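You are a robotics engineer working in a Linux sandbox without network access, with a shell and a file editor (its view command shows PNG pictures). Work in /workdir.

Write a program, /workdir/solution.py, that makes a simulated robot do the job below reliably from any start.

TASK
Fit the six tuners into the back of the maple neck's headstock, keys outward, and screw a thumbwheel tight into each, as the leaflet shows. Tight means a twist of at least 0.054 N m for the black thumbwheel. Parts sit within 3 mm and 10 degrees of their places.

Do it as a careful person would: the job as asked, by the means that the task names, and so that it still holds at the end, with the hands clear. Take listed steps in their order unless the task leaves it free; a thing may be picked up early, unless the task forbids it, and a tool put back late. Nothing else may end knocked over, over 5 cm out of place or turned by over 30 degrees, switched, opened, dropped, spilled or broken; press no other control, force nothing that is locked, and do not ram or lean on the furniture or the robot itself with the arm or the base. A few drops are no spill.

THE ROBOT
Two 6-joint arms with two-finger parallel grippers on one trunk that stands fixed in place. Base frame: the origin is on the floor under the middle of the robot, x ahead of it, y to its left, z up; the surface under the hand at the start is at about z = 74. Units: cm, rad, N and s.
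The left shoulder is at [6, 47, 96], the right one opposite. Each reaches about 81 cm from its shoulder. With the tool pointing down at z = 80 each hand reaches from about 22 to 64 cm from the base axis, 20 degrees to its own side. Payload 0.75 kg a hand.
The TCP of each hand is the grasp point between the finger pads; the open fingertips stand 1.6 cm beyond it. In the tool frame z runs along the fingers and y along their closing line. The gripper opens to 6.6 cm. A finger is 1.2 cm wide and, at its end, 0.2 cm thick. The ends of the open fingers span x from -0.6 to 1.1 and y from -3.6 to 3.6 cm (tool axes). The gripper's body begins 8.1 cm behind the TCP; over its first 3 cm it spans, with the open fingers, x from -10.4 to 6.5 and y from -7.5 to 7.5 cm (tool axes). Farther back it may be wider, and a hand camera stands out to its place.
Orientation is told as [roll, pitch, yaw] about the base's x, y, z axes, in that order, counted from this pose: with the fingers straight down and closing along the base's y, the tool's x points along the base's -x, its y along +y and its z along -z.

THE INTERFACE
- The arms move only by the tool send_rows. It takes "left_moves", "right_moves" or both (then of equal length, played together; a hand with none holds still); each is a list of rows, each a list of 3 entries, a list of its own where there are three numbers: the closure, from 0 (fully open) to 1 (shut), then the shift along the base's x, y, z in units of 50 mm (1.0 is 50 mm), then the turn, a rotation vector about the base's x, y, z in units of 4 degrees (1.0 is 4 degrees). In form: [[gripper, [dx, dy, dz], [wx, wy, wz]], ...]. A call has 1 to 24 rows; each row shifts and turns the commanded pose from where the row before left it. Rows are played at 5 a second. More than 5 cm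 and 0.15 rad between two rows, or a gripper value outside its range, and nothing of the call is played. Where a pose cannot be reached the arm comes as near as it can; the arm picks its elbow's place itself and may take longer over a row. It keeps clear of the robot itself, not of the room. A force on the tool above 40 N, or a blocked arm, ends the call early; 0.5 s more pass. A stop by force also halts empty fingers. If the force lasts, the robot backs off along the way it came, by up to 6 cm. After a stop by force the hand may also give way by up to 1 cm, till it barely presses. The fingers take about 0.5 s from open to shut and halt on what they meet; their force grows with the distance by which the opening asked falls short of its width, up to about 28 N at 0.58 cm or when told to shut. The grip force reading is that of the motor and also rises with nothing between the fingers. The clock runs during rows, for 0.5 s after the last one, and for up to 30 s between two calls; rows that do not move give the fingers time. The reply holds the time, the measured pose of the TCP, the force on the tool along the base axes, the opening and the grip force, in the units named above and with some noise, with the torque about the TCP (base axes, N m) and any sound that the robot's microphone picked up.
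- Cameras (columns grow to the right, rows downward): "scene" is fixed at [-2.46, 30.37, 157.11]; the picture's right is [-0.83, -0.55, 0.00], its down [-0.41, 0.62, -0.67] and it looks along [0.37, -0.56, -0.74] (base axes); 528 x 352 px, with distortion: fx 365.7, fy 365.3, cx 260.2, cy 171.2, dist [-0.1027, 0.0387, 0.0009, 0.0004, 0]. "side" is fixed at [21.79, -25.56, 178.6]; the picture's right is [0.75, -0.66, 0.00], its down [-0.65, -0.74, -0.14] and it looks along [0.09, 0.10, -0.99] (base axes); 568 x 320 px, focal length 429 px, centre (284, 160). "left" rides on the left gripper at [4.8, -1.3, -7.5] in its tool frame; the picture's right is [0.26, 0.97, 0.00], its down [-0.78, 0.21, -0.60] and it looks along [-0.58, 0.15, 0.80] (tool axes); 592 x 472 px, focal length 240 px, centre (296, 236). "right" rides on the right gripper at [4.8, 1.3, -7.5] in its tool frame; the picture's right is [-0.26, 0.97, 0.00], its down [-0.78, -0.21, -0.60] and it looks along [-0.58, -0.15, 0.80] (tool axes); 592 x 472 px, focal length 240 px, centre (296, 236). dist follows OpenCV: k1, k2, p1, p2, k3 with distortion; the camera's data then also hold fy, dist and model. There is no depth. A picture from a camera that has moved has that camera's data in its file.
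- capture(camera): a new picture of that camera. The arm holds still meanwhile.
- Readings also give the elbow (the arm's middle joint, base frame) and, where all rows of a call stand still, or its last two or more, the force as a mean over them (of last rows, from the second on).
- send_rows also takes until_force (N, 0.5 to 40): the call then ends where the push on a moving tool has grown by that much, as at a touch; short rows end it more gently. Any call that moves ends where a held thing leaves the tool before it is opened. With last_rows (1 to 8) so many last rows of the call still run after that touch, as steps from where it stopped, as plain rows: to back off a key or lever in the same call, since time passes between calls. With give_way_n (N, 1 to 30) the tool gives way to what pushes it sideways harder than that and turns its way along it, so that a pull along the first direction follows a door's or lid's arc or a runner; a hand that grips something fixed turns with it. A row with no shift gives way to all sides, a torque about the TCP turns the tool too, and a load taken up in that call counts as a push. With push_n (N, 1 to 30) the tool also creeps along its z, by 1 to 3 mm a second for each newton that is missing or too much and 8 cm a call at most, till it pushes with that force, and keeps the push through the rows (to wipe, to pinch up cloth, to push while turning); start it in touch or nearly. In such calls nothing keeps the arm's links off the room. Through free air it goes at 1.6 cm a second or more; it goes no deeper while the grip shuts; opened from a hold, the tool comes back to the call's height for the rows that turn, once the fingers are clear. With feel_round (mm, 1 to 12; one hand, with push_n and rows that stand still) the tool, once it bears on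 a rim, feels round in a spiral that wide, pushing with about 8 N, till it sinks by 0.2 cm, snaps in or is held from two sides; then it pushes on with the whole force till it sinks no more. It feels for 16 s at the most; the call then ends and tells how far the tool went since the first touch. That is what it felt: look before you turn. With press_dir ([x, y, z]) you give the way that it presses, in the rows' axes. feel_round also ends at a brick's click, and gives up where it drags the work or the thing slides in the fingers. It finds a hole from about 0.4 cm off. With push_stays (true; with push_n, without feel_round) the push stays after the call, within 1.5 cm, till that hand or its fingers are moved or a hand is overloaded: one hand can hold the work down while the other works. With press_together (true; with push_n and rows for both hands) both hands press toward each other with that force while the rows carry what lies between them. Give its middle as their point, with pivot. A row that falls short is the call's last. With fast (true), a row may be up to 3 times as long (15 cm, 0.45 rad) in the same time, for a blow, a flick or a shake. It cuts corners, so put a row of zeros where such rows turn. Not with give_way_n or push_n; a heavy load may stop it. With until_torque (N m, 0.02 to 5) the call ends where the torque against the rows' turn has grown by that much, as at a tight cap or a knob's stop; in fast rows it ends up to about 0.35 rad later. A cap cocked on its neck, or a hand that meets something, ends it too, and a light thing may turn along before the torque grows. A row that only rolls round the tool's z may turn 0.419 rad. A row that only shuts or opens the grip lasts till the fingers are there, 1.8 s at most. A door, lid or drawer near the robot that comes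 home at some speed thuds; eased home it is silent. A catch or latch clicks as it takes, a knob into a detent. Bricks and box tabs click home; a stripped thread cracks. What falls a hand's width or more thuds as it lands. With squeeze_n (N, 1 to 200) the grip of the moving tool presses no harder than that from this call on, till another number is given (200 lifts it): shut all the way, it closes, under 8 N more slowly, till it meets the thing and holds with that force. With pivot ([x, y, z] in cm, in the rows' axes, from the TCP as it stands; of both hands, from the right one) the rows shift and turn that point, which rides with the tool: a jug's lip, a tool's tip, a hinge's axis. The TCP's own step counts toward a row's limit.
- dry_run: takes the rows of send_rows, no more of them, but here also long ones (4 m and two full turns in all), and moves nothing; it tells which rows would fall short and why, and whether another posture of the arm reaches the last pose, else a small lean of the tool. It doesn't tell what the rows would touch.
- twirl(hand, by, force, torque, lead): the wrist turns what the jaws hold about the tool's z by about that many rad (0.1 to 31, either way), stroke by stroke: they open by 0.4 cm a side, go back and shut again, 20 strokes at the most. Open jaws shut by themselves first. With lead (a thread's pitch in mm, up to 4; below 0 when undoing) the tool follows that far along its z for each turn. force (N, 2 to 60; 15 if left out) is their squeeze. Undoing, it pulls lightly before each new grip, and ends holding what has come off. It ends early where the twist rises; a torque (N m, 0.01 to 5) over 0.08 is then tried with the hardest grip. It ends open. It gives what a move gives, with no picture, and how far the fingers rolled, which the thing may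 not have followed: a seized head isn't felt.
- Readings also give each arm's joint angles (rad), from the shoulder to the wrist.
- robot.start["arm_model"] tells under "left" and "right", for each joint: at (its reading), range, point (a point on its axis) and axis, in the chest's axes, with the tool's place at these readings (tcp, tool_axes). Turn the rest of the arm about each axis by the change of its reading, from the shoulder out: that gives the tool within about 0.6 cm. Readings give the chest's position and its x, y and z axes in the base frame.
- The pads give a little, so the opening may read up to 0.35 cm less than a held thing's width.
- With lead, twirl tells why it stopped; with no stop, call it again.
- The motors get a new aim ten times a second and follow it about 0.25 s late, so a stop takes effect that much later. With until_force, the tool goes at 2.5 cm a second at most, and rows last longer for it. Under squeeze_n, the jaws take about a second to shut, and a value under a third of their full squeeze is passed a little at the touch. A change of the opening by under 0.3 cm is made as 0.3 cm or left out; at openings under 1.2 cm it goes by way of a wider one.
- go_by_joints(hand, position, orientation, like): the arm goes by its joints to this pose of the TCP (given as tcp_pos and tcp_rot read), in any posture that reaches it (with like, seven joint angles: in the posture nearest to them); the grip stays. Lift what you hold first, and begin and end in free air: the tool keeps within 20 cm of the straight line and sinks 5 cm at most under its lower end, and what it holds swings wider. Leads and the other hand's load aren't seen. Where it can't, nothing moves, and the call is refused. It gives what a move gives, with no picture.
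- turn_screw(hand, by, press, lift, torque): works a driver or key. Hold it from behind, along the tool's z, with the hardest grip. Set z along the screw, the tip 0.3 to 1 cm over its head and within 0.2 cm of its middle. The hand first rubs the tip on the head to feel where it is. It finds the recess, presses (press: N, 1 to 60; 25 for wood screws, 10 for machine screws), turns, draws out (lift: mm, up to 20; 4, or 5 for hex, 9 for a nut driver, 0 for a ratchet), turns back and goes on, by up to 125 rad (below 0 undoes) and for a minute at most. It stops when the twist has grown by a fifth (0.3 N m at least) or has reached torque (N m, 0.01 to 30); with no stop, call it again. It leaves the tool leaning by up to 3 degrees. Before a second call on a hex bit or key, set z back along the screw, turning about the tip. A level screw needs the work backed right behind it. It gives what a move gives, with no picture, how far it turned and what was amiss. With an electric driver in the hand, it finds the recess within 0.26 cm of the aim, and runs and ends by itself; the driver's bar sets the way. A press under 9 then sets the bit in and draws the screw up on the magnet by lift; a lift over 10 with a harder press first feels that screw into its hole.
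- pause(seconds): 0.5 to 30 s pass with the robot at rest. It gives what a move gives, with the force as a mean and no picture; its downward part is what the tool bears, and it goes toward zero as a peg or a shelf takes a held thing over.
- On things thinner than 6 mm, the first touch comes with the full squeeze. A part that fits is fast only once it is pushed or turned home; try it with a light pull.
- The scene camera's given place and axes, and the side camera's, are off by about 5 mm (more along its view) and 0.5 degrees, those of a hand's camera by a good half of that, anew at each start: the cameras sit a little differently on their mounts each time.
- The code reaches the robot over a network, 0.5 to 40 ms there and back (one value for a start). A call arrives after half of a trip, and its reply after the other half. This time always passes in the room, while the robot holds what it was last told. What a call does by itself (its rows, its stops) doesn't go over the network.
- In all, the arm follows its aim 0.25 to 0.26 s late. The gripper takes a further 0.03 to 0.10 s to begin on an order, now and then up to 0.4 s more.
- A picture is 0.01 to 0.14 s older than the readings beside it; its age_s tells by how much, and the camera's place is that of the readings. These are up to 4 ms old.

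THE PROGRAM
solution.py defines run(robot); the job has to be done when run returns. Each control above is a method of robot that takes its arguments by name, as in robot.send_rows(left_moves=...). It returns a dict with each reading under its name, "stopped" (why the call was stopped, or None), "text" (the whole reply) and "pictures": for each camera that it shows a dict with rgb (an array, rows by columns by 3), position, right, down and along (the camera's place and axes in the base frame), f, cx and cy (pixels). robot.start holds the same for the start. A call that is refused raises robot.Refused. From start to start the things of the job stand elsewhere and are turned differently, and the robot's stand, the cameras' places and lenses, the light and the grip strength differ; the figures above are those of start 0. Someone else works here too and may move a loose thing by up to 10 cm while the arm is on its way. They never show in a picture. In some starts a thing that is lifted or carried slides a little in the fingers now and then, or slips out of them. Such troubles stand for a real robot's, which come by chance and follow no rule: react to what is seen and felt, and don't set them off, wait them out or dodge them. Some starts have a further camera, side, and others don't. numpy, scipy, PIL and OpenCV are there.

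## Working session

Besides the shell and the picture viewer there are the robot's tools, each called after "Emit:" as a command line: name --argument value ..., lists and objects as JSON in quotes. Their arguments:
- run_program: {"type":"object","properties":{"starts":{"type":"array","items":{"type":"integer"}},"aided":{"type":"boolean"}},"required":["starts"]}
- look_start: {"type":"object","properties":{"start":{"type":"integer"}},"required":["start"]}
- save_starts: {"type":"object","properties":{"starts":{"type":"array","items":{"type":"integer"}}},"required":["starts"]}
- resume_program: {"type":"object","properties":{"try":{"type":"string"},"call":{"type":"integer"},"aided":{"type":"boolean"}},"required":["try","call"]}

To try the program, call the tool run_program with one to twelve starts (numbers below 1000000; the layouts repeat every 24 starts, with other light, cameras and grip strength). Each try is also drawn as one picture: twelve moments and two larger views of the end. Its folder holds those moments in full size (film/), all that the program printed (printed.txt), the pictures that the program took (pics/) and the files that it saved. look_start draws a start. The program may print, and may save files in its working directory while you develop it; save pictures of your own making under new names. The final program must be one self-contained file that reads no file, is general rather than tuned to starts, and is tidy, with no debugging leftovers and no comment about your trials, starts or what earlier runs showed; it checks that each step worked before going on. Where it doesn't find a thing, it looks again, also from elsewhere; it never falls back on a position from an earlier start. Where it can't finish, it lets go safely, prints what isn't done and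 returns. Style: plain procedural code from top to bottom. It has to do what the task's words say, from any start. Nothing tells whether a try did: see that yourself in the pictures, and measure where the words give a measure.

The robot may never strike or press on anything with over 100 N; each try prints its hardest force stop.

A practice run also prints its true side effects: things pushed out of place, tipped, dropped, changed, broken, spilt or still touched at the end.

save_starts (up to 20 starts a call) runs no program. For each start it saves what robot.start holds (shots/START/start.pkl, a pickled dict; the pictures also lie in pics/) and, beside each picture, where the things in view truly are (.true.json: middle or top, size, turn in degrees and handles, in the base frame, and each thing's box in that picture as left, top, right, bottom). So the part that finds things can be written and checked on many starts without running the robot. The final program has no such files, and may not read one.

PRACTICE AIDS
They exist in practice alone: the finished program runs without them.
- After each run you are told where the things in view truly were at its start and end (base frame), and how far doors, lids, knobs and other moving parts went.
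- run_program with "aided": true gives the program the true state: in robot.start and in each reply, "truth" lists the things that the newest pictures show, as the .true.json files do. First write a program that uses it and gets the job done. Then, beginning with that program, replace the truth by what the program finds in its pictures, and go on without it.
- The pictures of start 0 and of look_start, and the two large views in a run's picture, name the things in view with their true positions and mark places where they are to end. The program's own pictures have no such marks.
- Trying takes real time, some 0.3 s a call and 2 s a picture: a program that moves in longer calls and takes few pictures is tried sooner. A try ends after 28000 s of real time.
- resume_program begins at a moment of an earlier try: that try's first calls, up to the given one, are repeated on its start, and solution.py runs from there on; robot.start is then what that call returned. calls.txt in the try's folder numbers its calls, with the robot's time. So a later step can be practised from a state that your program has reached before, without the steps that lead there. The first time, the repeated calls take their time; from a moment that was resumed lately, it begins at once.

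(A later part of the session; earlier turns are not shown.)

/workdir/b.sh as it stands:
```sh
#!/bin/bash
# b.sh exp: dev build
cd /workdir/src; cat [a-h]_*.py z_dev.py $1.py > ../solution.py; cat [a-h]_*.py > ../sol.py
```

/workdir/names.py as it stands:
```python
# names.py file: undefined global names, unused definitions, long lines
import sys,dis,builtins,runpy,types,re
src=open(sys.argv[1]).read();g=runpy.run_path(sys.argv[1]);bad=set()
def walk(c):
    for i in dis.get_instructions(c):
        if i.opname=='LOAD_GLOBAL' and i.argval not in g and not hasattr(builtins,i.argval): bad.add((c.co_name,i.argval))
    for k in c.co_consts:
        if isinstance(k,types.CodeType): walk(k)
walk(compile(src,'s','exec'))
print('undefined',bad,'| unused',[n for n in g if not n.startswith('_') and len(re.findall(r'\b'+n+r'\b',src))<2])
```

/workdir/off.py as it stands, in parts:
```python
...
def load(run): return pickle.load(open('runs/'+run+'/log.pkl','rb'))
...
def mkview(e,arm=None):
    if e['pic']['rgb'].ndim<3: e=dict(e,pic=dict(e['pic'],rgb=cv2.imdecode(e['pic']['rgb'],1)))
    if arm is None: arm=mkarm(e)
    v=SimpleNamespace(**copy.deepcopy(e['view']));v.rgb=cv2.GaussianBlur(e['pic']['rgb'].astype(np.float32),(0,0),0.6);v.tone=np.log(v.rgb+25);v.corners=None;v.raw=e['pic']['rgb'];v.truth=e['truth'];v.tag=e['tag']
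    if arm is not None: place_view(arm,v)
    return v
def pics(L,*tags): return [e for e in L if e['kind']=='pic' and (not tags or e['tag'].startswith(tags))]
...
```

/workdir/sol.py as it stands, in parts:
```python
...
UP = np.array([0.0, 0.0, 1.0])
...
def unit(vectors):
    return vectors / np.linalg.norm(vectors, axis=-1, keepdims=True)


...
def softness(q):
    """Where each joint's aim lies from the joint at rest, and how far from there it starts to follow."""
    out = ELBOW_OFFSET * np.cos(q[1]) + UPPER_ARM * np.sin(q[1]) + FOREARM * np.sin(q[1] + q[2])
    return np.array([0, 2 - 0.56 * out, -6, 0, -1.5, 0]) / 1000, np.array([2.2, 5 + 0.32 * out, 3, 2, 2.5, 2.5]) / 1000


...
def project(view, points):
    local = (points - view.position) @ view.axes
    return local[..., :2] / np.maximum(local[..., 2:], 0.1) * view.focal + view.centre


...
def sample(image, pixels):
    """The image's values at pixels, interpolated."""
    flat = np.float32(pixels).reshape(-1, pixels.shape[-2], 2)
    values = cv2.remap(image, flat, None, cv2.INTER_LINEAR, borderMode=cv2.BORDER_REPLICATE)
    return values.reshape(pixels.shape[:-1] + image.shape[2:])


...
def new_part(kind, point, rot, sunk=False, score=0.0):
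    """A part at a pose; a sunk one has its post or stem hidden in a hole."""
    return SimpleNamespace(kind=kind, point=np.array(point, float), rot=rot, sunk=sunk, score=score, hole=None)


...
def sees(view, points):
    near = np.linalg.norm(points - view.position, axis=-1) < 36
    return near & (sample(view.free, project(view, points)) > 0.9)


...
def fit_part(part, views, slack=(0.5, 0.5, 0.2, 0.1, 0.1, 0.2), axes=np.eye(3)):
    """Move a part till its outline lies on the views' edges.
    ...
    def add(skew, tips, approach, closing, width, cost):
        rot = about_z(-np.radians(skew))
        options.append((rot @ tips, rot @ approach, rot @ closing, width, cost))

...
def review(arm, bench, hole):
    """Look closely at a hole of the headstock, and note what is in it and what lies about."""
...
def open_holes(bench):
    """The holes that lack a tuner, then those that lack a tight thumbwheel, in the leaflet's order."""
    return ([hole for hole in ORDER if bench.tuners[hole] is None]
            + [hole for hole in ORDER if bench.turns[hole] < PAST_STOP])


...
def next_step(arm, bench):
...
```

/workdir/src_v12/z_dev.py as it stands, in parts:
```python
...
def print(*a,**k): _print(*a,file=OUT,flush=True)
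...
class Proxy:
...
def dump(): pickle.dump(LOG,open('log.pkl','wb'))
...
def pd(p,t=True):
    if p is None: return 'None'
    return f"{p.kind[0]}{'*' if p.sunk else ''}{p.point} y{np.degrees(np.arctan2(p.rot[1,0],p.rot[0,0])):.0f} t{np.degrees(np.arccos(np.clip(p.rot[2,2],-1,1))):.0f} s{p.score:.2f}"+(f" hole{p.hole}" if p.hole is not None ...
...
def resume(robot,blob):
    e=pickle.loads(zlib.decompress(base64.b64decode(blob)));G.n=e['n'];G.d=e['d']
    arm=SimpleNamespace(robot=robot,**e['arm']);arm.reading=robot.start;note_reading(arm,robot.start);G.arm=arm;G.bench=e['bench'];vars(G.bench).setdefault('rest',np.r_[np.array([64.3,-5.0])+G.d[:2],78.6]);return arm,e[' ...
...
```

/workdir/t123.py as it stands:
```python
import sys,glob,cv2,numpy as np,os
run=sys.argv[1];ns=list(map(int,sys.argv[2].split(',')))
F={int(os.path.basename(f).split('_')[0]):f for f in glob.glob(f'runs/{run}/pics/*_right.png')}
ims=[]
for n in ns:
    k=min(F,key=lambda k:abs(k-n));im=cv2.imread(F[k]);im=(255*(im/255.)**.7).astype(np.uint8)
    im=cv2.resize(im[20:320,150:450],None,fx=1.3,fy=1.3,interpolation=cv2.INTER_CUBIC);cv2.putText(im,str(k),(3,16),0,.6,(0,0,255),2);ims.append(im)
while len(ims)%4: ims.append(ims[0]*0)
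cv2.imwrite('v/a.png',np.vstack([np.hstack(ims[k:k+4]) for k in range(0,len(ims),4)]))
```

```bash
cd /workdir; cat src/z_dev.py; cat src/c_cam.py | sed -n 1,110p; cat src/x3.py src/x16.py; cat t116.py; python3 t123.py 064_start453 1298,1299,1300,1302,1377,1400,1410,1420,1452,1453,1454,1456
```

```text
# ---- dev
import pickle,time,base64,zlib
np.set_printoptions(precision=2,suppress=True,linewidth=200)
_print=print;OUT=open('out.txt','w')
def print(*a,**k): _print(*a,file=OUT,flush=True)
LOG=[];TAG=[''];G=SimpleNamespace(arm=None,bench=None,d=np.zeros(3),n=0)
_snap=snap;_play=play
class Proxy:
    def __init__(s,r): s.r=r;s.start=r.start;s.Refused=r.Refused;s.truth=r.start.get('truth') or []
    def __getattr__(s,k):
        f=getattr(s.r,k)
        def call(**a):
            c=f(**a);G.n+=1;s.truth=c.get('truth') or []
            if k=='capture': s.raw=c['pictures'][a['camera']]
            return c
        return call
def state(arm): return pickle.loads(pickle.dumps({k:v for k,v in vars(arm).items() if k not in('robot','reading')}))
def bstate():
    if G.bench is None: return None
    def cl(x):
        if isinstance(x,list): return [cl(y) for y in x]
        if isinstance(x,SimpleNamespace): return SimpleNamespace(**{k:cl(v) for k,v in vars(x).items() if k!='views'})
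        return x.copy() if isinstance(x,np.ndarray) else x
    return cl(G.bench)
def snap(arm):
    v=_snap(arm);d={k:x for k,x in vars(v).items() if k not in('rgb','tone','free','corners')}
    pic=dict(arm.robot.raw);pic['rgb']=cv2.imencode('.png',pic['rgb'])[1]
    LOG.append(dict(kind='pic',tag=TAG[0],view=d,pic=pic,truth=arm.robot.truth,arm=state(arm),t=arm.reading['time'],n=G.n,bench=bstate()));return v
def play(arm,aims,opening=None,**o):
    r=_play(arm,aims,opening,**o)
    x=[l for l in arm.reading['text'].split('\n') if not l.startswith(('left','right','chest','time'))]
    x=[l for l in x if not l.startswith('stops so far')]
    if x and ('push_n' not in o or 'limit' in str(x) or 'VERB' in globals()): print('!!',G.n,TAG[0],arm.reading['time'],x)
    LOG.append(dict(kind='go',tag=TAG[0],arm=state(arm),t=arm.reading['time'],n=G.n,truth=arm.robot.truth,text=x,rd={k:v for k,v in arm.reading.items() if k.startswith('right')}));return r
def dump(): pickle.dump(LOG,open('log.pkl','wb'))
def desc(R): return f"h{np.degrees(np.arctan2(R[1,2],R[0,2])):.0f} l{np.degrees(np.arccos(-R[2,2])):.0f}{' flip' if R[2,0]>.05 else ''} s{np.degrees(np.arcsin(R[2,1])):.0f}"
def centre(p): return p.point+(p.rot@[-.4,1.45*(1 if p.kind=='treble' else -1),-.6] if p.kind!='wheel' else 0)
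def tr(p):
    T=[t for t in G.arm.robot.truth if t['name'].startswith({'wheel':'black'}.get(p.kind,p.kind))]
    if not T: return ''
    t=min(T,key=lambda t:np.linalg.norm(t['centre']-centre(p)+G.d));return f" |true{np.array(t['centre'])+G.d-centre(p)} y{t['yaw']:.0f} t{t['tilt']}"
def pd(p,t=True):
    if p is None: return 'None'
    return f"{p.kind[0]}{'*' if p.sunk else ''}{p.point} y{np.degrees(np.arctan2(p.rot[1,0],p.rot[0,0])):.0f} t{np.degrees(np.arccos(np.clip(p.rot[2,2],-1,1))):.0f} s{p.score:.2f}"+(f" hole{p.hole}" if p.hole is not None else '')+(tr(p) if t else '')
def wrap(name,show,tag=True):
    if name not in globals(): return
    f=globals()[name]
    def g(*a,**k):
        old=TAG[0]
        if tag: TAG[0]=name
        t=time.process_time();r=f(*a,**k);TAG[0]=old
        s=show(r,*a)
        if s is not None: print(f"[{G.n} {G.arm.reading['time']:.0f}s c{time.process_time()-t:.0f}] {name}: {s}",flush=True)
        return r
    globals()[name]=g
def sh_head(r,arm):
    n=[t for t in arm.robot.start.get('truth') or [] if 'neck' in t['name']]
    if n and r: G.d=np.r_[r.point[:2]-np.array(n[0]['centre'][:2])-[0,24.2],0]
    return r and f"{r.point} yaw {np.degrees(turn_vector(r.rot)[2]):.1f} d{G.d} err{arm.joint_error*1000}"
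def sh_hold(r,arm,v):
    p=held_part(arm);return f"{r} open{arm.opening} at{(p.point-arm.point)@arm.rot} hold{arm.held.point} z{arm.held.rot[:,2]} {pd(p)}"
wrap('find_headstock',sh_head)
wrap('survey',lambda r,arm,b:f"{[x[[0,1,6]].round(1).tolist() for x in b.blocks]}"+''.join('\n     '+pd(p) for p in b.loose))
wrap('inspect',lambda r,arm,b,p:f"{pd(r)} n={len(b.loose)}")
wrap('take',lambda r,arm,b,p,pose,hold:f"{r} w{hold.width} {desc(hand_at(pose,hold)[1])} open{arm.opening} "+(pd(held_part(arm)) if arm.held else ''))
wrap('still_there',lambda r,p,v:(lambda s:f"{r} {s:.2f}" if s<.6 else None)(fit_part(p,[v],(0.1, 0.1, 0.1, 0.05, 0.05, 0.05)).score),False)
wrap('check_hold',sh_hold,False)
wrap('carry',lambda r,arm,*a:pd(r,False)+' '+desc(arm.rot))
wrap('press_down',lambda r,arm,*a:f"{pd(held_part(arm))}" if arm.held else f"{arm.point} f{arm.reading['right_contact_force']}")
wrap('twist_home',lambda r,arm,b,p,t:f'{pd(p)} {desc(arm.rot)}')
wrap('turn_home',lambda r,arm,b,p,t:f'{pd(p)} {desc(arm.rot)}')
wrap('plan_twist',lambda r,*a:r and f'{r[0].tolist()[0]} {r[0][-1]} {desc(r[1])}' or 'NONE')
wrap('press_home',lambda r,arm,b,p:f"{pd(p)} {desc(arm.rot)}")
wrap('move_to',lambda r,arm,p,*a:None if r else f'FAILED off{arm.point-p}',False)
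wrap('lay_down',lambda r,arm,b,p:pd(b.loose[-1]))
wrap('insert',lambda r,arm,t,*a:f"{r} off{held_part(arm).point-t.point} {pd(held_part(arm))}")
wrap('plan_push',lambda r,*a:r and f'{r[0]} {r[1]} {desc(r[2])}' or 'NONE')
wrap('slide_back',lambda r,arm,b,h:None)
wrap('let_go',lambda r,*a:None)
wrap('stroke',lambda r,*a:None if r else 'FAILED')
wrap('tighten',lambda r,*a:None)
wrap('plan_strokes',lambda r,*a:r and f"l{np.degrees(np.arccos(-r[0].rot[2,2])):.0f} {r[1][[0,-1]]}" or 'NONE')
wrap('review',lambda r,arm,b,h:f"{h} head{b.head.point[:2]} true{[(np.array(t['centre'])+G.d+[0,24.2,1])[:2] for t in arm.robot.truth if 'neck' in t['name']][:1]} n={len(b.loose)} {pd(b.tuners[h])}"+(f"\n        {pd(b.wheels[h])}" if b.wheels[h] else ''))
def mark(r,arm,b,*a):
    LOG.append(dict(kind='mark',n=G.n,arm=state(arm),bench=bstate(),d=G.d));return f"MARK {''.join(str(sum(bool(x[h]) for x in(b.tuners,b.wheels,[t>=PAST_STOP for t in b.turns]))) for h in range(6))} turns{np.round(b.turns,1)}"
wrap('next_step',mark)
def resume(robot,blob):
    e=pickle.loads(zlib.decompress(base64.b64decode(blob)));G.n=e['n'];G.d=e['d']
    arm=SimpleNamespace(robot=robot,**e['arm']);arm.reading=robot.start;note_reading(arm,robot.start);G.arm=arm;G.bench=e['bench'];vars(G.bench).setdefault('rest',np.r_[np.array([64.3,-5.0])+G.d[:2],78.6]);return arm,e['bench']
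def begin(robot):
    arm=G.arm=take_arm(robot)
    head=find_headstock(arm)
    bench=G.bench=new_bench(head)
    survey(arm,bench);print(mark(0,arm,bench),G.n);return arm,bench
_gw=grip_wheel
def grip_wheel(arm,hold):
    z=arm.point[2];n=G.n;r=_gw(arm,hold)
    if G.n>n+1 or not r: print(f"     w[{G.n}] grip_wheel {r} dz {arm.point[2]-z:.2f} open {arm.opening}")
    return r


# ---------------------------------------------------------------- the hand's camera

def place_view(arm, view):
    """Work out where the camera was, and which pixels the fingers leave free."""
    view.point, view.rot, _ = forward(arm, view.q + arm.joint_error)
    view.position, view.axes = view.point + view.rot @ arm.mount[0], view.rot @ arm.mount[1]
    free = np.zeros(view.rgb.shape[:2], np.uint8)
    free[:360] = 1
    sections = finger_sections(view.opening)
    for piece in np.concatenate([sections[:, :-1], sections[:, 1:]], 2).reshape(-1, 8, 3):
        pixels = project(view, view.point + piece @ view.rot.T)
        cv2.fillConvexPoly(free, cv2.convexHull(np.int32(pixels.round())), 0)
    view.free = np.float32(cv2.erode(free, np.ones((5, 5), np.uint8), borderValue=0))


def snap(arm):
    picture = arm.robot.capture(camera="right")["pictures"]["right"]
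    rgb = cv2.GaussianBlur(picture["rgb"].astype(np.float32), (0, 0), 0.6)
    view = SimpleNamespace(rgb=rgb, tone=np.log(rgb + 25), corners=None, q=arm.q, opening=arm.opening,
                           focal=picture["f"], centre=np.array([picture["cx"], picture["cy"]]) - 0.5)
    place_view(arm, view)
    return view


def project(view, points):
    local = (points - view.position) @ view.axes
    return local[..., :2] / np.maximum(local[..., 2:], 0.1) * view.focal + view.centre


def on_level(view, pixels, z):
    """Where the rays through pixels meet the level z."""
    flat = (np.asarray(pixels) - view.centre) / view.focal
    rays = np.concatenate([flat, np.ones(flat.shape[:-1] + (1,))], -1) @ view.axes.T
    return view.position + rays * (z - view.position[2]) / np.minimum(rays[..., 2:], -1e-3)


def sample(image, pixels):
    """The image's values at pixels, interpolated."""
    flat = np.float32(pixels).reshape(-1, pixels.shape[-2], 2)
    values = cv2.remap(image, flat, None, cv2.INTER_LINEAR, borderMode=cv2.BORDER_REPLICATE)
    return values.reshape(pixels.shape[:-1] + image.shape[2:])


def bearing(arm, point):
    return np.degrees(np.arctan2(*(point - arm.shoulder)[1::-1]))


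def viewing_pose(arm, target, distance, heading, lean):
    """The least leaning pose in reach that shows a target in the picture's free upper half."""
    for more in range(0, 80, 4):
        rot = leaning(heading, min(lean + more, 48))
        ray = rot @ arm.mount[1] @ unit(np.array([0, -0.45, 1]))
        point = target - rot @ arm.mount[0] - ray * (distance + max(lean + more - 48, 0) / 2)
        point = point + ray * max(FACE_Z + 3.8 - point[2], 0) / ray[2]
        if room(arm, point, rot) > 0:
            break
    return point, rot


def look_at(arm, target, distance, swing=0, lean=-5):
    """Take a picture of a place, from a heading that differs by swing from the arm's own."""
    for less in range(0, 90, 10):
        point, rot = viewing_pose(arm, target, distance, bearing(arm, target) + swing - less, lean)
        if point[1] + (HAND_POINTS @ rot[1]).min() > arm.wall + 2:
            break
    travel(arm, point, rot, FULL_OPENING)
    return snap(arm)


def finger_edges(opening):
    """Points on the fingers' outlines in the tool frame, and the edges' directions there."""
    near = np.array([0.768, opening / 2 + 0.009, 1.612]) - PINCH
    far = np.array([-0.173, opening / 2 + 0.009, 1.623]) - PINCH
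    outer = near + [0, 0.38, 0]
    edges = ((far, near, 8), (far + [-1.274, 0.36, -3.5], far, 16), (outer, outer + [0.51, 1.06, -2.5], 16))
    points, ways = [], []
    for side in (-1, 1):
        for a, b, count in edges:
            points.append((a + (b - a) * np.linspace(0.12, 0.88, count)[:, None]) * [1, side, 1])
            ways.append(np.tile((b - a) * [side, 1, side], (count, 1)))
    return np.vstack(points), np.vstack(ways)


def rising_edges(gray, pixels, normals, reach):
    """How far along each normal the steepest step from dark to light lies, and its strength."""
    steps = np.arange(-reach - 1.5, reach + 1.51, 0.25)
    values = sample(gray, pixels[:, None] + steps[:, None] * normals[:, None])
    slope = ndimage.gaussian_filter1d(values, 2, axis=1, order=1)
    rows, best = np.arange(len(pixels)), slope[:, 6:-6].argmax(1) + 6
    a, b, c = (slope[rows, best + k] for k in (-1, 0, 1))
    offset = steps[best] + 0.25 * np.clip(0.5 * (a - c) / np.minimum(a - 2 * b + c, -1e-6), -1, 1)
    return offset, b / (values[rows, best] + 10)


def calibrate_mount(arm, views):
    """Find where the camera truly sits from the outlines of the fingers."""
    mount, axes = arm.mount
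    for reach in (14, 8, 4, 2, 2):
        seen = []
        for view in views:
            eye = SimpleNamespace(position=mount, axes=axes, focal=view.focal, centre=view.centre)
            points, ways = finger_edges(view.opening)
            pixels = project(eye, points)
            normals = unit(project(eye, points + 0.01 * ways) - pixels)[:, ::-1] * [1, -1]
            offset, strength = rising_edges(view.rgb.mean(2), pixels, normals, reach)
            good = strength > 0.012
            seen.append((points[good], (pixels + offset[:, None] * normals)[good], normals[good]))
        points, pixels, normals = (np.vstack(part) for part in zip(*seen))
MOST_SETBACKS=globals().get('MS',8)
def run(robot):
    robot=Proxy(robot)
    try:
        arm,bench=resume(robot,BLOB) if 'BLOB' in globals() else begin(robot)
        work(arm,bench)
        travel(arm,np.array([44,-38,103.]),TOOL_DOWN,FULL_OPENING)
        _print('END',mark(0,arm,bench),arm.reading['time'])
    finally: dump()
def run(robot):
    robot=Proxy(robot)
    try:
        arm,bench=resume(robot,BLOB);hole=open_holes(bench)[0];review(arm,bench,hole)
        for _ in range(14):
            next_step(arm,bench);bench.setbacks+=1
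            if bench.turns[hole]>=PAST_STOP: break
    finally: dump()
from off import *
import glob,os,re
from multiprocessing import Pool
def one(run):
    try: L=load(run)
    except Exception as ex: return []
    P=pics(L,'review');R=[]
    holes={int(m[0]):int(m[1]) for m in re.findall(r'\[(\d+) \d+s c\d+\] review: (\d)',open(f'runs/{run}/out.txt').read())}
    M=[e for e in L if e['kind']=='mark']
    if not M: return []
    d=M[0]['d']
    for k,e in enumerate(P):
        if e['n'] not in holes or k<2: continue
        h=holes[e['n']];B=copy.deepcopy(e['bench'])
        if not hasattr(B,'entered'): B.entered=[1 if t else 0 for t in B.turns]
        V=[mkview(x) for x in P[k-2:k+1]]
        sol.look_round=lambda *a:V;sol.note_parts=lambda *a:0
        n0=len(B.loose);sol.review(None,B,h)
        seat=tuner_seat(B,h)
        c=seat.point+seat.rot@[-.4,1.45*(1 if h<3 else -1),-.6]
        T=[x for v in V for x in v.truth if x['name'].startswith(seat.kind) and np.linalg.norm((np.array(x['centre'])+d-c)[:2])<2.6 and x['centre'][2]>77.8]
        W=[x for v in V for x in v.truth if x['name'].startswith('black') and np.linalg.norm((np.array(x['centre'])+d-seat.point)[:2])<.8 and x['centre'][2]>79.8]
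        T=T[-1] if T else None
        ts=bool(T and T['centre'][2]<78.08 and T['tilt']<=2)
        lo=B.loose[-1] if B.loose and overlap(B.loose[-1],seat) else None
        R.append(dict(run=run,n=e['n'],h=h,ts=ts,tw=bool(W) and ts,s=B.tuners[h] is not None,w=B.wheels[h] is not None,T=T and (T['centre'][2],T['yaw'],T['tilt']),W=W and (W[-1]['centre'][2],W[-1]['tilt']),lo=lo and (round(np.degrees(twist_from(seat,lo)))-90,round(np.degrees(np.arccos(lo.rot[2,2]))),round(lo.score,2))))
    return R
if __name__=='__main__':
    runs=[r.split('/')[1] for r in sorted(glob.glob('runs/04[0-9]*/log.pkl')+glob.glob('runs/05[1-3]*/log.pkl'))]
    R=sum(Pool(2).map(one,runs,1),[]);pickle.dump(R,open('rev2.pkl','wb'));print(len(runs),len(R))
    print('wrong');[print(r) for r in R if r['ts']!=r['s'] or r['tw']!=r['w']]
    print('unseated');print([(r['T'][1],r['lo']) for r in R if r['T'] and not r['ts']])
```

View /workdir/v/a.png

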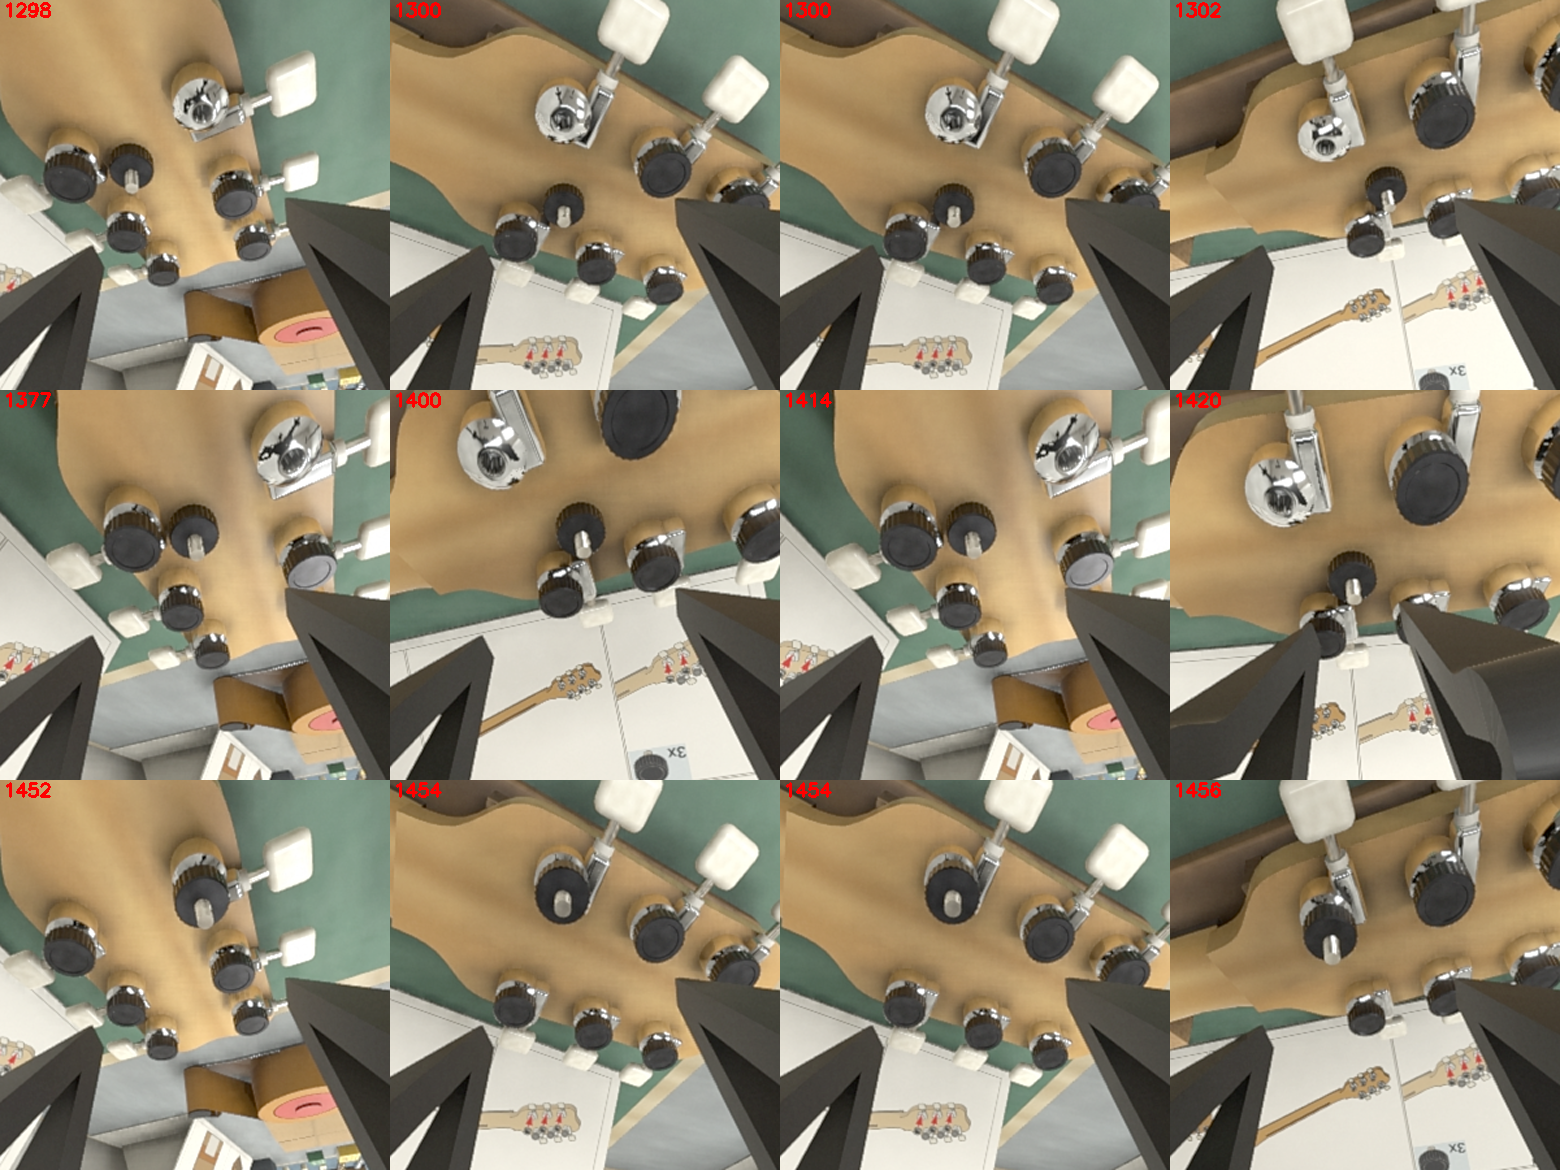

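```bash
cd /workdir; grep -n "" runs/064_start453/calls.txt | sed -n '1215,1245p' | cut -c1-150; echo; grep -n "" runs/064_start453/calls.txt | sed -n '1378,1396p' | cut -c1-150; ls runs/064_start453/pics | grep right.png | awk -F_ '$1>1270 && $1<1310 {printf "%s ",$1}'; echo; grep MARK runs/065_start453/out.txt | tail -8; cat src/b_arm.py | sed -n 1,140p
```

```text
1215:1215 2468.5 s capture
1216:1216 2469.9 s send_rows
1217:1217 2470.8 s send_rows
1218:1218 2471.7 s send_rows
1219:1219 2472.6 s send_rows
1220:1220 2473.6 s send_rows
1221:1221 2474.5 s send_rows
1222:1222 2475.4 s send_rows
1223:1223 2476.3 s send_rows
1224:1224 2477.2 s send_rows
1225:1225 2479.0 s send_rows
1226:1226 2479.7 s go_by_joints
1227:1227 2482.2 s send_rows
1228:1228 2483.9 s send_rows
1229:1229 2486.8 s send_rows
1230:1230 2486.8 s capture
1231:1231 2489.2 s send_rows
1232:1232 2489.2 s capture
1233:1233 2491.5 s send_rows
1234:1234 2491.5 s capture
1235:1235 2495.2 s send_rows
1236:1236 2495.2 s capture
1237:1237 2497.0 s send_rows
1238:1238 2497.0 s capture
1239:1239 2498.9 s send_rows
1240:1240 2498.9 s capture
1241:1241 2501.1 s send_rows
1242:1242 2501.1 s capture
1243:1243 2503.2 s send_rows
1244:1244 2503.2 s capture
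1245:1245 2505.0 s send_rows

1378:1378 2669.5 s send_rows
1379:1379 2670.2 s go_by_joints
1380:1380 2671.6 s send_rows
1381:1381 2673.3 s send_rows
1382:1382 2676.8 s send_rows
1383:1383 2676.8 s capture
1384:1384 2679.3 s send_rows
1385:1385 2679.3 s capture
1386:1386 2681.6 s send_rows
1387:1387 2681.6 s capture
1388:1388 2686.5 s send_rows
1389:1389 2686.5 s capture
1390:1390 2688.2 s send_rows
1391:1391 2688.2 s capture
1392:1392 2690.4 s send_rows
1393:1393 2690.4 s capture
1394:1394 2692.5 s send_rows
1395:1395 2692.5 s capture
1396:1396 2694.7 s send_rows
1282 1298 1300 1302 1304 1306 1308 
[1013 2075s c3] next_step: MARK 333123 turns[3.8 3.7 3.8 0.  0.  3.9]
[1085 2249s c2] next_step: MARK 333123 turns[3.8 3.7 3.8 0.  2.5 3.9]
[1132 2353s c2] next_step: MARK 333133 turns[3.8 3.7 3.8 0.  3.8 3.9]
[1147 2378s c2] next_step: MARK 333133 turns[3.8 3.7 3.8 0.  3.8 3.9]
[1191 2433s c5] next_step: MARK 333133 turns[3.8 3.7 3.8 0.  3.8 3.9]
[1222 2490s c3] next_step: MARK 333233 turns[3.8 3.7 3.8 0.  3.8 3.9]
[1296 2660s c1] next_step: MARK 333233 turns[3.8 3.7 3.8 2.4 3.8 3.9]
[1382 2817s c5] next_step: MARK 333333 turns[3.8 3.7 3.8 3.9 3.8 3.9]


# ---------------------------------------------------------------- geometry

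def turn(vector):
    return cv2.Rodrigues(np.asarray(vector, float))[0]


def turn_vector(rot):
    return Rotation.from_matrix(rot).as_rotvec()


def angle_between(rot, other):
    return np.linalg.norm(turn_vector(rot @ other.T))


def about_y(angle):
    return turn([0, angle, 0])


def about_z(angle):
    return turn([0, 0, angle])


def unit(vectors):
    return vectors / np.linalg.norm(vectors, axis=-1, keepdims=True)


def leaning(heading, lean, flipped=False):
    """Tool axes that lean toward a heading (degrees), the camera underneath unless flipped."""
    rot = about_z(np.radians(heading)) @ about_y(-np.radians(lean)) @ TOOL_DOWN
    return rot @ about_z(np.pi) if flipped else rot


def finger_sections(opening):
    """The corners of both fingers, section by section, about the pinch point."""
    return np.array([[[[x, side * (opening / 2 + y), z] for x, y in ((a, 0), (a, thick), (b, thick), (b, 0))]
                      for z, a, b, thick in FINGER] for side in (-1, 1)]) - PINCH


def hand_points():
    """Points on the shut hand about the pinch point, and which way along y each goes as it opens."""
    sections = finger_sections(0)
    rings = [sections[:, k] + share * (sections[:, k + 1] - sections[:, k])
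             for k, count in enumerate((6, 3, 1, 1)) for share in np.arange(count) / count]
    fingers = np.concatenate(rings, 1)
    body = np.array([[x, y, z] for xs, ys, zs in HAND_BODY for x in xs for y in ys for z in zs]) - PINCH
    return np.vstack([*fingers, body]), np.repeat([-1, 1, 0], [fingers.shape[1]] * 2 + [len(body)])


HAND_POINTS, HAND_SIDES = hand_points()


# ---------------------------------------------------------------- the arm

def forward(arm, q):
    """The pinch point, the tool axes and the Jacobian at these joint angles."""
    rot, point = np.eye(3), arm.shoulder
    axes, points = [], []
    links = ([0, 0, 0], [ELBOW_OFFSET, 0, UPPER_ARM], [0, 0, FOREARM], [0, 0, 0], [0, 0, HAND], PINCH)
    for angle, axis, link in zip(q, (2, 1, 1, 2, 1, 2), links):
        axes.append(rot[:, axis])
        points.append(point)
        rot = rot @ (about_z(angle) if axis == 2 else about_y(angle))
        point = point + rot @ link
    return point, rot, np.vstack([np.cross(axes, point - np.array(points)).T, np.transpose(axes)])


def inverse(arm, point, rot, roll=0.0):
    """The joint angles for one pose or many, and the distance from shoulder to wrist.

    The elbow is up; of the wrist's two ways, it takes that with the forearm's roll nearer the given one.
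    """
    wrist = point - rot @ (PINCH + HAND * UP) - arm.shoulder
    span, upper = np.linalg.norm(wrist, axis=-1), np.hypot(ELBOW_OFFSET, UPPER_ARM)
    crook = np.arctan2(ELBOW_OFFSET, UPPER_ARM)
    bend = np.arccos(np.clip((span ** 2 - upper ** 2 - FOREARM ** 2) / (2 * upper * FOREARM), -1, 1))
    rise = np.arctan2(FOREARM * np.sin(bend), upper + FOREARM * np.cos(bend))
    swing, pitch = np.arctan2(wrist[..., 1], wrist[..., 0]), np.arccos(wrist[..., 2] / span) - rise + bend
    forearm = Rotation.from_euler("ZY", np.stack([swing, pitch], -1).reshape(-1, 2)).as_matrix()
    m = np.swapaxes(forearm.reshape(rot.shape), -1, -2) @ rot
    way = np.where(m[..., 0, 2] * np.cos(roll) + m[..., 1, 2] * np.sin(roll) < 0, -1, 1)
    q = [swing, pitch - bend - crook, bend + crook, np.arctan2(way * m[..., 1, 2], way * m[..., 0, 2]),
         way * np.arccos(np.clip(m[..., 2, 2], -1, 1)), np.arctan2(way * m[..., 2, 1], -way * m[..., 2, 0])]
    return np.stack(q, -1), span


def within_reach(arm, point, rot):
    """A point drawn in, by half a cm at most, as far as the shoulder's stop demands."""
    points = point + np.linspace(0, 0.5, 21)[:, None] * unit((arm.shoulder - point) * [1, 1, 0])
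    shoulder = inverse(arm, points, np.tile(rot, (len(points), 1, 1)))[0][:, 1] - arm.joint_error[1]
    return points[np.sum(shoulder[:-1] > JOINT_MAX[1])]


def joint_path(arm, poses, roll):
    """The joint readings at which the hand truly has these poses, one after the other."""
    path = []
    for point, rot in poses:
        q = inverse(arm, within_reach(arm, point, rot), rot, roll)[0]
        path.append(q - arm.joint_error)
        roll = q[3]
    return path


def room(arm, point, rot):
    """Roughly how many cm a pose lies within the arm's reach and its joints' limits, and off a straight wrist."""
    q, span = inverse(arm, point, rot)
    spare = np.minimum(q - arm.joint_error - JOINT_MIN, JOINT_MAX - q + arm.joint_error) * [20, 15, 20, 10, 10, 10]
    return np.min([REACH - span, spare.min(-1), 12 * (np.abs(q[..., 4]) - 0.08)], axis=0)


def note_reading(arm, reading):
    rot = Rotation.from_euler("xyz", reading["right_tcp_rot"]).as_matrix() @ TOOL_DOWN
    arm.reading = reading
    arm.q = inverse(arm, reading["right_tcp_pos"] + rot @ PINCH, rot, reading["right_joint angles"][4])[0]
    arm.point, arm.rot, arm.jacobian = forward(arm, arm.q + arm.joint_error)
    arm.opening = reading["right_gripper_width"]


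def tcp_pose(arm, q):
    point, rot, _ = forward(arm, q)
    return point - rot @ PINCH, rot


def softness(q):
    """Where each joint's aim lies from the joint at rest, and how far from there it starts to follow."""
    out = ELBOW_OFFSET * np.cos(q[1]) + UPPER_ARM * np.sin(q[1]) + FOREARM * np.sin(q[1] + q[2])
    return np.array([0, 2 - 0.56 * out, -6, 0, -1.5, 0]) / 1000, np.array([2.2, 5 + 0.32 * out, 3, 2, 2.5, 2.5]) / 1000


def go_by_joints(arm, q):
    """Go to nearby joint angles. This sets the commanded pose afresh, which rows only ever shift."""
    aim = q + softness(q)[0]
    position, rot = tcp_pose(arm, aim)
    orientation = Rotation.from_matrix(rot @ TOOL_DOWN).as_euler("xyz")
    try:
        reading = arm.robot.go_by_joints(hand="right", position=position.tolist(), orientation=orientation.tolist(),
                                         like=np.insert(aim, 2, 0).tolist())
    except arm.robot.Refused:
        return False
```

```bash
cd /workdir; sed -n 140,298p src/b_arm.py; cat ed.py
```

```text
        return False
    note_reading(arm, reading)
    arm.aim, arm.way, arm.doubt = aim, np.zeros(6), 0
    return True


def play(arm, aims, opening=None, **options):
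    """Send joint aims as rows, with one opening or one for each. False if the robot stopped."""
    if opening is None:
        opening = arm.asked_opening
    position, rot = tcp_pose(arm, arm.aim)
    rows = []
    for aim, width in zip(aims, np.broadcast_to(opening, len(aims))):
        next_position, next_rot = tcp_pose(arm, aim)
        shift, spin = next_position - position, turn_vector(next_rot @ rot.T)
        count = int(max(np.linalg.norm(shift) / 4.9, np.linalg.norm(spin) / 0.147)) + 1
        row = [float(1 - width / FULL_OPENING), (shift / count / 5).tolist(),
               (spin / count / np.radians(4)).tolist()]
        rows += [row] * count
        position, rot = next_position, next_rot
    arm.asked_opening = width
    for first in range(0, len(rows), 24):
        try:
            note_reading(arm, arm.robot.send_rows(right_moves=rows[first:first + 24], **options))
        except arm.robot.Refused:
            arm.doubt = 1
            return False
        arm.doubt += 0.025
        if arm.reading["stopped"] or "commanded pose" in arm.reading["text"]:
            arm.aim, arm.way, arm.doubt = arm.q + softness(arm.q)[0], np.zeros(6), 1
            return False
    arm.aim = inverse(arm, position + rot @ PINCH, rot, arm.q[3])[0]
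    if np.linalg.norm(tcp_pose(arm, arm.q)[0] - position) > 4:
        arm.doubt = 1
        return False
    return True


def led(arm, path):
    """Aims that take up each joint's friction, lead it along a path, and then ease the shoulder."""
    aims, last, lead = [], arm.q, arm.aim - arm.q
    for q in path:
        sag, slack = softness(q)
        moving = np.clip(np.abs(q - last) / 0.002, 0, 1)
        arm.way = np.where(moving > 0.5, np.sign(q - last), arm.way)
        before, lead = lead, lead + moving * (sag + slack * np.sign(q - last) - lead)
        aims += [last + lead] * int(abs(lead[1] - before[1]) > 0.01 > abs(q[1] - last[1]) / 4) + [q + lead]
        last = q
    eased = aims[-1].copy()
    eased[1] = last[1] + sag[1]
    return aims + [aims[-1], eased]


def straight(arm, point, rot, step):
    spin = turn_vector(rot @ arm.rot.T)
    count = int(max(np.linalg.norm(point - arm.point) / step, np.linalg.norm(spin) / 0.12)) + 1
    return joint_path(arm, [(arm.point + share * (point - arm.point), turn(share * spin) @ arm.rot)
                            for share in np.arange(1, count + 1) / count], arm.q[3])


def glide(arm, point, rot=None, step=0.5):
    """A short straight move."""
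    return play(arm, led(arm, straight(arm, point, arm.rot if rot is None else rot, step)))


def travel(arm, point, rot, opening=None):
    """Go to a pose by way of the free air above the parts. False if the arm didn't get there."""
    floor = FACE_Z + (3.8 if arm.held is None else 7)
    if arm.doubt >= 1:
        if arm.point[2] < floor - 0.5:
            glide(arm, np.r_[arm.point[:2], floor + 0.5], step=1.5)
        go_by_joints(arm, arm.q)
    begin, end = (np.r_[p[:2], max(p[2], floor)] for p in (arm.point, point))
    path = straight(arm, begin, arm.rot, 1.5) if begin[2] > arm.point[2] else []
    kept = len(path)
    descent = joint_path(arm, [(p, rot) for p in np.linspace(point, end, int(np.ceil((end - point)[2] / 1.5)) + 1)], 0)
    first, last = path[-1] if path else arm.q, descent[-1]
    count = int(np.max(np.abs(last - first) / [0.07, 0.08, 0.14, 0.2, 0.13, 0.2])) + 2
    crossing = first[4] * last[4] < 0
    for share in np.arange(1, count + 1) / count:
        q = first + share * (last - first)
        here, axes, _ = forward(arm, q + arm.joint_error)
        dip = max(floor - here[2], FACE_Z + 3 - here[2] - (HAND_POINTS @ axes[2]).min(), 0)
        q = q - [0, dip / 45 * (share < 1), 0, 0, 0, 0]
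        if not crossing or q[4] * np.sign(first[4]) > 0.08:
            path.append(q)
        elif q[4] * np.sign(last[4]) > 0.08 or share == 1:
            if (path and not play(arm, led(arm, path))) or not go_by_joints(arm, q):
                return False
            path, kept, crossing = [q], 0, False
    aims = led(arm, path + descent[-2::-1])
    openings = [arm.asked_opening if k <= kept or opening is None else opening for k in range(len(aims))]
    return play(arm, aims, openings) and np.linalg.norm(point - arm.point) < 1.5


def nudge(arm, point, rot):
    """A fine step. The shoulder has the most friction, so it rests where the others can do the work."""
    weight = np.array([1, 1, 1, 3, 3, 3])
    jacobian = arm.jacobian * weight[:, None] * [1, 0, 1, 1, 1, 1]
    error = np.r_[point - arm.point, turn_vector(rot @ arm.rot.T)] * weight
    step = np.linalg.solve(jacobian.T @ jacobian + 0.3 * np.eye(6), jacobian.T @ error)
    if np.linalg.norm(error - jacobian @ step) > 0.08:
        return glide(arm, point, rot)
    sag, slack = softness(arm.q)
    way = np.sign(step) * (np.abs(step) * JOINT_LEVER > 0.02)
    lead = arm.aim - arm.q + slack * (way - arm.way) * np.abs(way) * 0.75
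    lead[1] = arm.aim[1] - arm.q[1]
    arm.way = np.where(way == 0, arm.way, way)
    return play(arm, [arm.q + lead + 0.9 * step * np.abs(way)] * 2)


def settle(arm, point, rot, across=0.08, upright=0.15):
    """Nudge until the hand is within these distances of a place. False if the robot stopped."""
    for _ in range(8):
        error = point - arm.point
        if np.linalg.norm(error[:2]) < across and abs(error[2]) < upright:
            break
        if not nudge(arm, point, rot):
            return False
    return True


def move_to(arm, point, rot, across=0.08, upright=0.15):
    """Glide to a pose and settle there. False if something is in the way."""
    point = within_reach(arm, point, rot)
    return (glide(arm, point, rot) and np.linalg.norm(point - arm.point) < 1
            and settle(arm, point, rot, across, upright) and np.linalg.norm(point - arm.point) < 0.35 + upright)


def rise(arm, height):
    return glide(arm, arm.point + height * UP, step=0.7)


def relax(arm):
    """Stop pressing, so that the hand stays where it is when it opens."""
    if not go_by_joints(arm, arm.q):
        arm.way = np.zeros(6)
        play(arm, [arm.q + softness(arm.q)[0]] * 2)


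def grip(arm, opening, **options):
    return play(arm, [arm.aim] * 2, opening, **options)


def take_arm(robot):
    """Park the left hand out of the way and take charge of the right arm."""
    start = robot.start
    shoulder = np.add(start["arm_model"]["right"]["point"][1], np.round(start["chest position"], 1))
    arm = SimpleNamespace(robot=robot, shoulder=shoulder, joint_error=np.zeros(6), way=np.zeros(6),
                          asked_opening=FULL_OPENING, doubt=1, held=None, wall=-np.inf)
    note_reading(arm, start)
    arm.aim = arm.q
    picture = start["pictures"]["right"]
    axes = Rotation.from_matrix(np.transpose([picture["right"], picture["down"], picture["along"]])).as_matrix()
    arm.mount = arm.given_mount = ((picture["position"] - arm.point) @ arm.rot, arm.rot.T @ axes)
    shift = (np.array([28, 30, 108]) - start["left_tcp_pos"]) / 5
    count = int(np.linalg.norm(shift) / 0.9) + 1
    robot.send_rows(left_moves=[[0, (shift / count).tolist(), [0, 0, 0]]] * count)
    return arm
def sub(f,a,b,n=1):
    s=open('src/'+f).read(); assert s.count(a)>=1,(f,a); open('src/'+f,'w').write(s.replace(a,b) if n==0 else s.replace(a,b,n))
def func(f,name,new):
    import re
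    s=open('src/'+f).read(); m=re.search(r'^def '+name+r'\(.*?(?=\n\n\n|\Z)',s,re.S|re.M); assert m,name
    open('src/'+f,'w').write(s[:m.start()]+new.strip('\n')+('\n' if m.end()==len(s) else '')+s[m.end():])
```

```bash
cd /workdir; cat > src/x21.py <<'E'
def run(robot):
    robot=Proxy(robot)
    try:
        arm,bench=resume(robot,BLOB);bench.loose=[];arm.doubt=1;arm.aim=arm.q+softness(arm.q)[0];arm.held=None;arm.asked_opening=arm.opening
        hole=open_holes(bench)[0];review(arm,bench,hole);print([pd(p) for p in bench.loose])
        for _ in range(STEPS):
            next_step(arm,bench);bench.setbacks+=1
            if bench.wheels[hole]: break
    finally: dump()
E
cat > rs453.py <<'E'
import sys,pickle,zlib,base64,os,sol
L=pickle.load(open('runs/065_start453/log.pkl','rb'))
e=[e for e in L if e['kind']=='mark' and e['n']==1132][0];e['n']=int(sys.argv[1])
os.system('./b.sh x21')
open('solution.py','a').write('\nSTEPS=%s\nBLOB=%r\n'%(sys.argv[2],base64.b64encode(zlib.compress(pickle.dumps(e)))))
E
python3 rs453.py 1229 2; python3 names.py sol.py
```

```text
undefined set() | unused ['run']
```

Emit:
resume_program --try "064_start453" --call 1229 --aided true

```text
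start 453: the program ran to its end; ended at 2549 s after 49 calls; force stops 0; side effects: none; picture: runs/066_start453/film.png
truly, at the start (base frame, cm): treble side tuner middle [34.5, 6.7, 75.3], turned -112.0 degrees; treble side tuner middle [40.5, -5.5, 76.6], turned -90.0 degrees; treble side tuner middle [40.5, -11.0, 76.6], turned -90.0 degrees; bass side tuner middle [27.0, 5.2, 75.3], turned -42.0 degrees; bass side tuner middle [33.1, -5.5, 76.6], turned -90.0 degrees; bass side tuner middle [33.1, -11.0, 76.6], turned -90.0 degrees; black thumbwheel middle [31.9, -22.2, 75.5], turned -108.0 degrees; black thumbwheel middle [29.6, -41.9, 74.8], turned -147.0 degrees; black thumbwheel middle [43.8, -47.9, 74.8], turned -82.0 degrees; black thumbwheel middle [28.4, -18.1, 74.8], turned -147.0 degrees; black thumbwheel middle [45.5, -26.9, 74.8], turned 141.0 degrees; black thumbwheel middle [45.5, -43.8, 74.8], turned -52.0 degrees; tuner block middle [36.8, -5.8, 75.6], turned -90.0 degrees; maple guitar neck middle [54.3, -29.2, 77.6], turned -90.0 degrees; thumbwheel block middle [36.2, -24.8, 74.8], turned -90.0 degrees; red tape gun middle [45.7, 19.4, 76.9], turned 2.0 degrees
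truly, at the end (base frame, cm): treble side tuner middle [58.4, -7.8, 78.0], turned -93.0 degrees; treble side tuner middle [58.4, 0.2, 78.0], turned -94.0 degrees; treble side tuner middle [58.4, -3.8, 78.0], turned -93.0 degrees; bass side tuner middle [50.1, -7.8, 78.0], turned -90.0 degrees; bass side tuner middle [50.1, 0.3, 78.0], turned -94.0 degrees; bass side tuner middle [50.1, -3.7, 78.0], turned -93.0 degrees; black thumbwheel middle [55.2, -6.6, 79.5], turned -26.0 degrees; black thumbwheel middle [51.5, -0.2, 80.0], turned -41.0 degrees; black thumbwheel middle [56.9, -4.2, 80.0], turned 44.0 degrees; black thumbwheel middle [56.9, -8.2, 80.0], turned 124.0 degrees; black thumbwheel middle [56.9, -0.2, 80.0], turned -142.0 degrees; black thumbwheel middle [51.5, -4.2, 80.0], turned -9.0 degrees; tuner leaflet middle [72.8, -18.6, 87.3], turned -95.0 degrees; tuner block middle [36.7, -5.8, 75.6], turned -90.0 degrees; maple guitar neck middle [54.2, -28.4, 77.6], turned -90.0 degrees; thumbwheel block middle [36.3, -24.6, 74.8], turned -91.0 degrees
truly, parts that move: brown carton right bottom flap turns from 90 (shut) to 0 (open) degrees: -0 at the start, -0 to -0 on the way, -0 at the end; brown carton back bottom flap turns from 90 (shut) to 0 (open) degrees: 0 at the start, 0 to 0 on the way, 0 at the end; brown carton right wall turns from 90 (shut) to 0 (open) degrees: 2 at the start, 2 to 2 on the way, 2 at the end
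```

```bash
cd /workdir; cat runs/066_start453/out.txt
```

```text
[1236 2496s c2] review: 3 head[54.67 -4.57] true[array([54.66, -4.57])] n=0 b*[52.   -8.58 78.63] y-90 t1 s0.86 |true[ 0.01 -0.01 -0.03] y-90 t0
[]
[1272 2536s c5] survey: [[37.2, -6.3, 77.2], [36.4, -25.1, 75.6]]
     w*[55.69 -7.04 78.57] y-0 t2 s0.80 |true[-0.03  0.06  0.93] y-26 t180
[1272 2536s c5] next_step: MARK 333133 turns[3.8 3.7 3.8 0.  3.8 3.9]
[1278 2549s c1] inspect: w*[55.66 -7.01 78.52] y1 t0 s0.86 |true[0.01 0.04 0.98] y-26 t180 n=1
[1278 2549s c2] next_step: MARK 333133 turns[3.8 3.7 3.8 0.  3.8 3.9]
```

```bash
cd /workdir; cat > t124.py <<'E'
from off import *
import glob
from multiprocessing import Pool
def ratio(top,views):
    R=[]
    for v in views:
        if not sees(v,top[None])[0]: continue
        side=unit(np.cross(top-v.position,UP))
        stem=sample(v.rgb,project(v,top+np.outer([0.1,0.2,0.3,0.4,0.5],UP))).max(1)
        knob=sample(v.rgb,project(v,top+np.outer([-.62,-.5,.5,.62],side))).max(1)
        R.append(round(float(np.median(stem+10)/np.median(knob+10)),2))
    return R
def one(run):
    try: L=load(run)
    except Exception: return []
    M=[e for e in L if e['kind']=='mark']
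    if not M: return []
    d=M[0]['d'];P=pics(L,'inspect','review');R=[];seen=set()
    for k in range(2,len(P)):
        if P[k]['n']-P[k-2]['n']>9 or P[k]['tag']!=P[k-2]['tag'] or (R and P[k-2]['n']<=R[-1]['n']): continue
        V=None
        for t in P[k-1]['truth']:
            if not t['name'].startswith('black') or 12<t['tilt']<168: continue
            key=tuple(np.round(np.array(t['centre'])*2))+(t['tilt']>90,)
            if key in seen and t['tilt']<90: continue
            V=V or [mkview(x) for x in P[k-2:k+1]]
            c=np.array(t['centre'])+d
            if not all(sees(v,c[None])[0] and np.linalg.norm(v.position-c)<17 for v in V): continue
            seen.add(key)
            up=t['tilt']>90
            w=fit_part(new_part('wheel',c-[0,0,.94*up],np.eye(3),True),V)
            R.append(dict(run=run,n=P[k]['n'],up=up,z=t['centre'][2],s=round(w.score,2),r=ratio(w.point+w.rot@[0,0,.8],V)))
    return R
if __name__=='__main__':
    runs=[r.split('/')[1] for r in sorted(glob.glob('runs/04[5-9]*/log.pkl')+glob.glob('runs/05[0-9]*/log.pkl')+glob.glob('runs/06*/log.pkl'))]
    R=sum(Pool(2).map(one,runs,1),[]);pickle.dump(R,open('stem.pkl','wb'));print(len(runs),len(R))
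    print('stem up');[print(r) for r in R if r['up']]
    U=sorted([r for r in R if not r['up'] and r['r']],key=lambda r:-np.median(r['r']));print('upright, highest');[print(r) for r in U[:12]]
E
time python3 t124.py
```

```text
63 820
stem up
{'run': '047_start196', 'n': 1113, 'up': True, 'z': 74.8, 's': np.float64(0.86), 'r': [2.09, 2.9, 2.36]}
{'run': '053_start242', 'n': 1983, 'up': True, 'z': 74.8, 's': np.float64(0.37), 'r': [0.68, 0.95, 1.05]}
{'run': '066_start453', 'n': 1236, 'up': True, 'z': 79.5, 's': np.float64(0.83), 'r': [3.63, 3.8, 3.71]}
{'run': '066_start453', 'n': 1278, 'up': True, 'z': 79.5, 's': np.float64(0.86), 'r': [3.4, 4.57, 4.16]}
upright, highest
{'run': '053_start247', 'n': 1766, 'up': False, 'z': 80.0, 's': np.float64(0.75), 'r': [1.47, 1.0, 1.46]}
{'run': '060_start319', 'n': 1627, 'up': False, 'z': 80.0, 's': np.float64(0.71), 'r': [1.51, 1.35, 0.98]}
{'run': '045_start182', 'n': 1172, 'up': False, 'z': 80.4, 's': np.float64(0.85), 'r': [1.1, 0.96, 1.13]}
{'run': '060_start295', 'n': 1755, 'up': False, 'z': 80.0, 's': np.float64(0.79), 'r': [1.1, 1.02, 1.53]}
{'run': '045_start179', 'n': 335, 'up': False, 'z': 80.3, 's': np.float64(0.91), 'r': [1.07, 1.07, 0.98]}
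{'run': '047_start198', 'n': 570, 'up': False, 'z': 80.3, 's': np.float64(0.79), 'r': [1.11, 1.02, 1.07]}
{'run': '047_start199', 'n': 1874, 'up': False, 'z': 80.0, 's': np.float64(0.83), 'r': [1.05, 1.07, 1.08]}
{'run': '049_start205', 'n': 921, 'up': False, 'z': 80.0, 's': np.float64(0.88), 'r': [1.09, 1.07, 0.95]}
{'run': '053_start247', 'n': 1591, 'up': False, 'z': 80.3, 's': np.float64(0.88), 'r': [1.07, 1.0, 1.07]}
{'run': '045_start170', 'n': 1785, 'up': False, 'z': 80.1, 's': np.float64(0.74), 'r': [1.01, 1.06, 1.44]}
{'run': '045_start188', 'n': 610, 'up': False, 'z': 80.1, 's': np.float64(0.89), 'r': [1.09, 1.02, 1.06]}
{'run': '047_start191', 'n': 317, 'up': False, 'z': 80.3, 's': np.float64(0.68), 'r': [1.12, 1.06, 0.98]}
real	0m36.577s
user	1m1.604s
sys	0m8.198s
```

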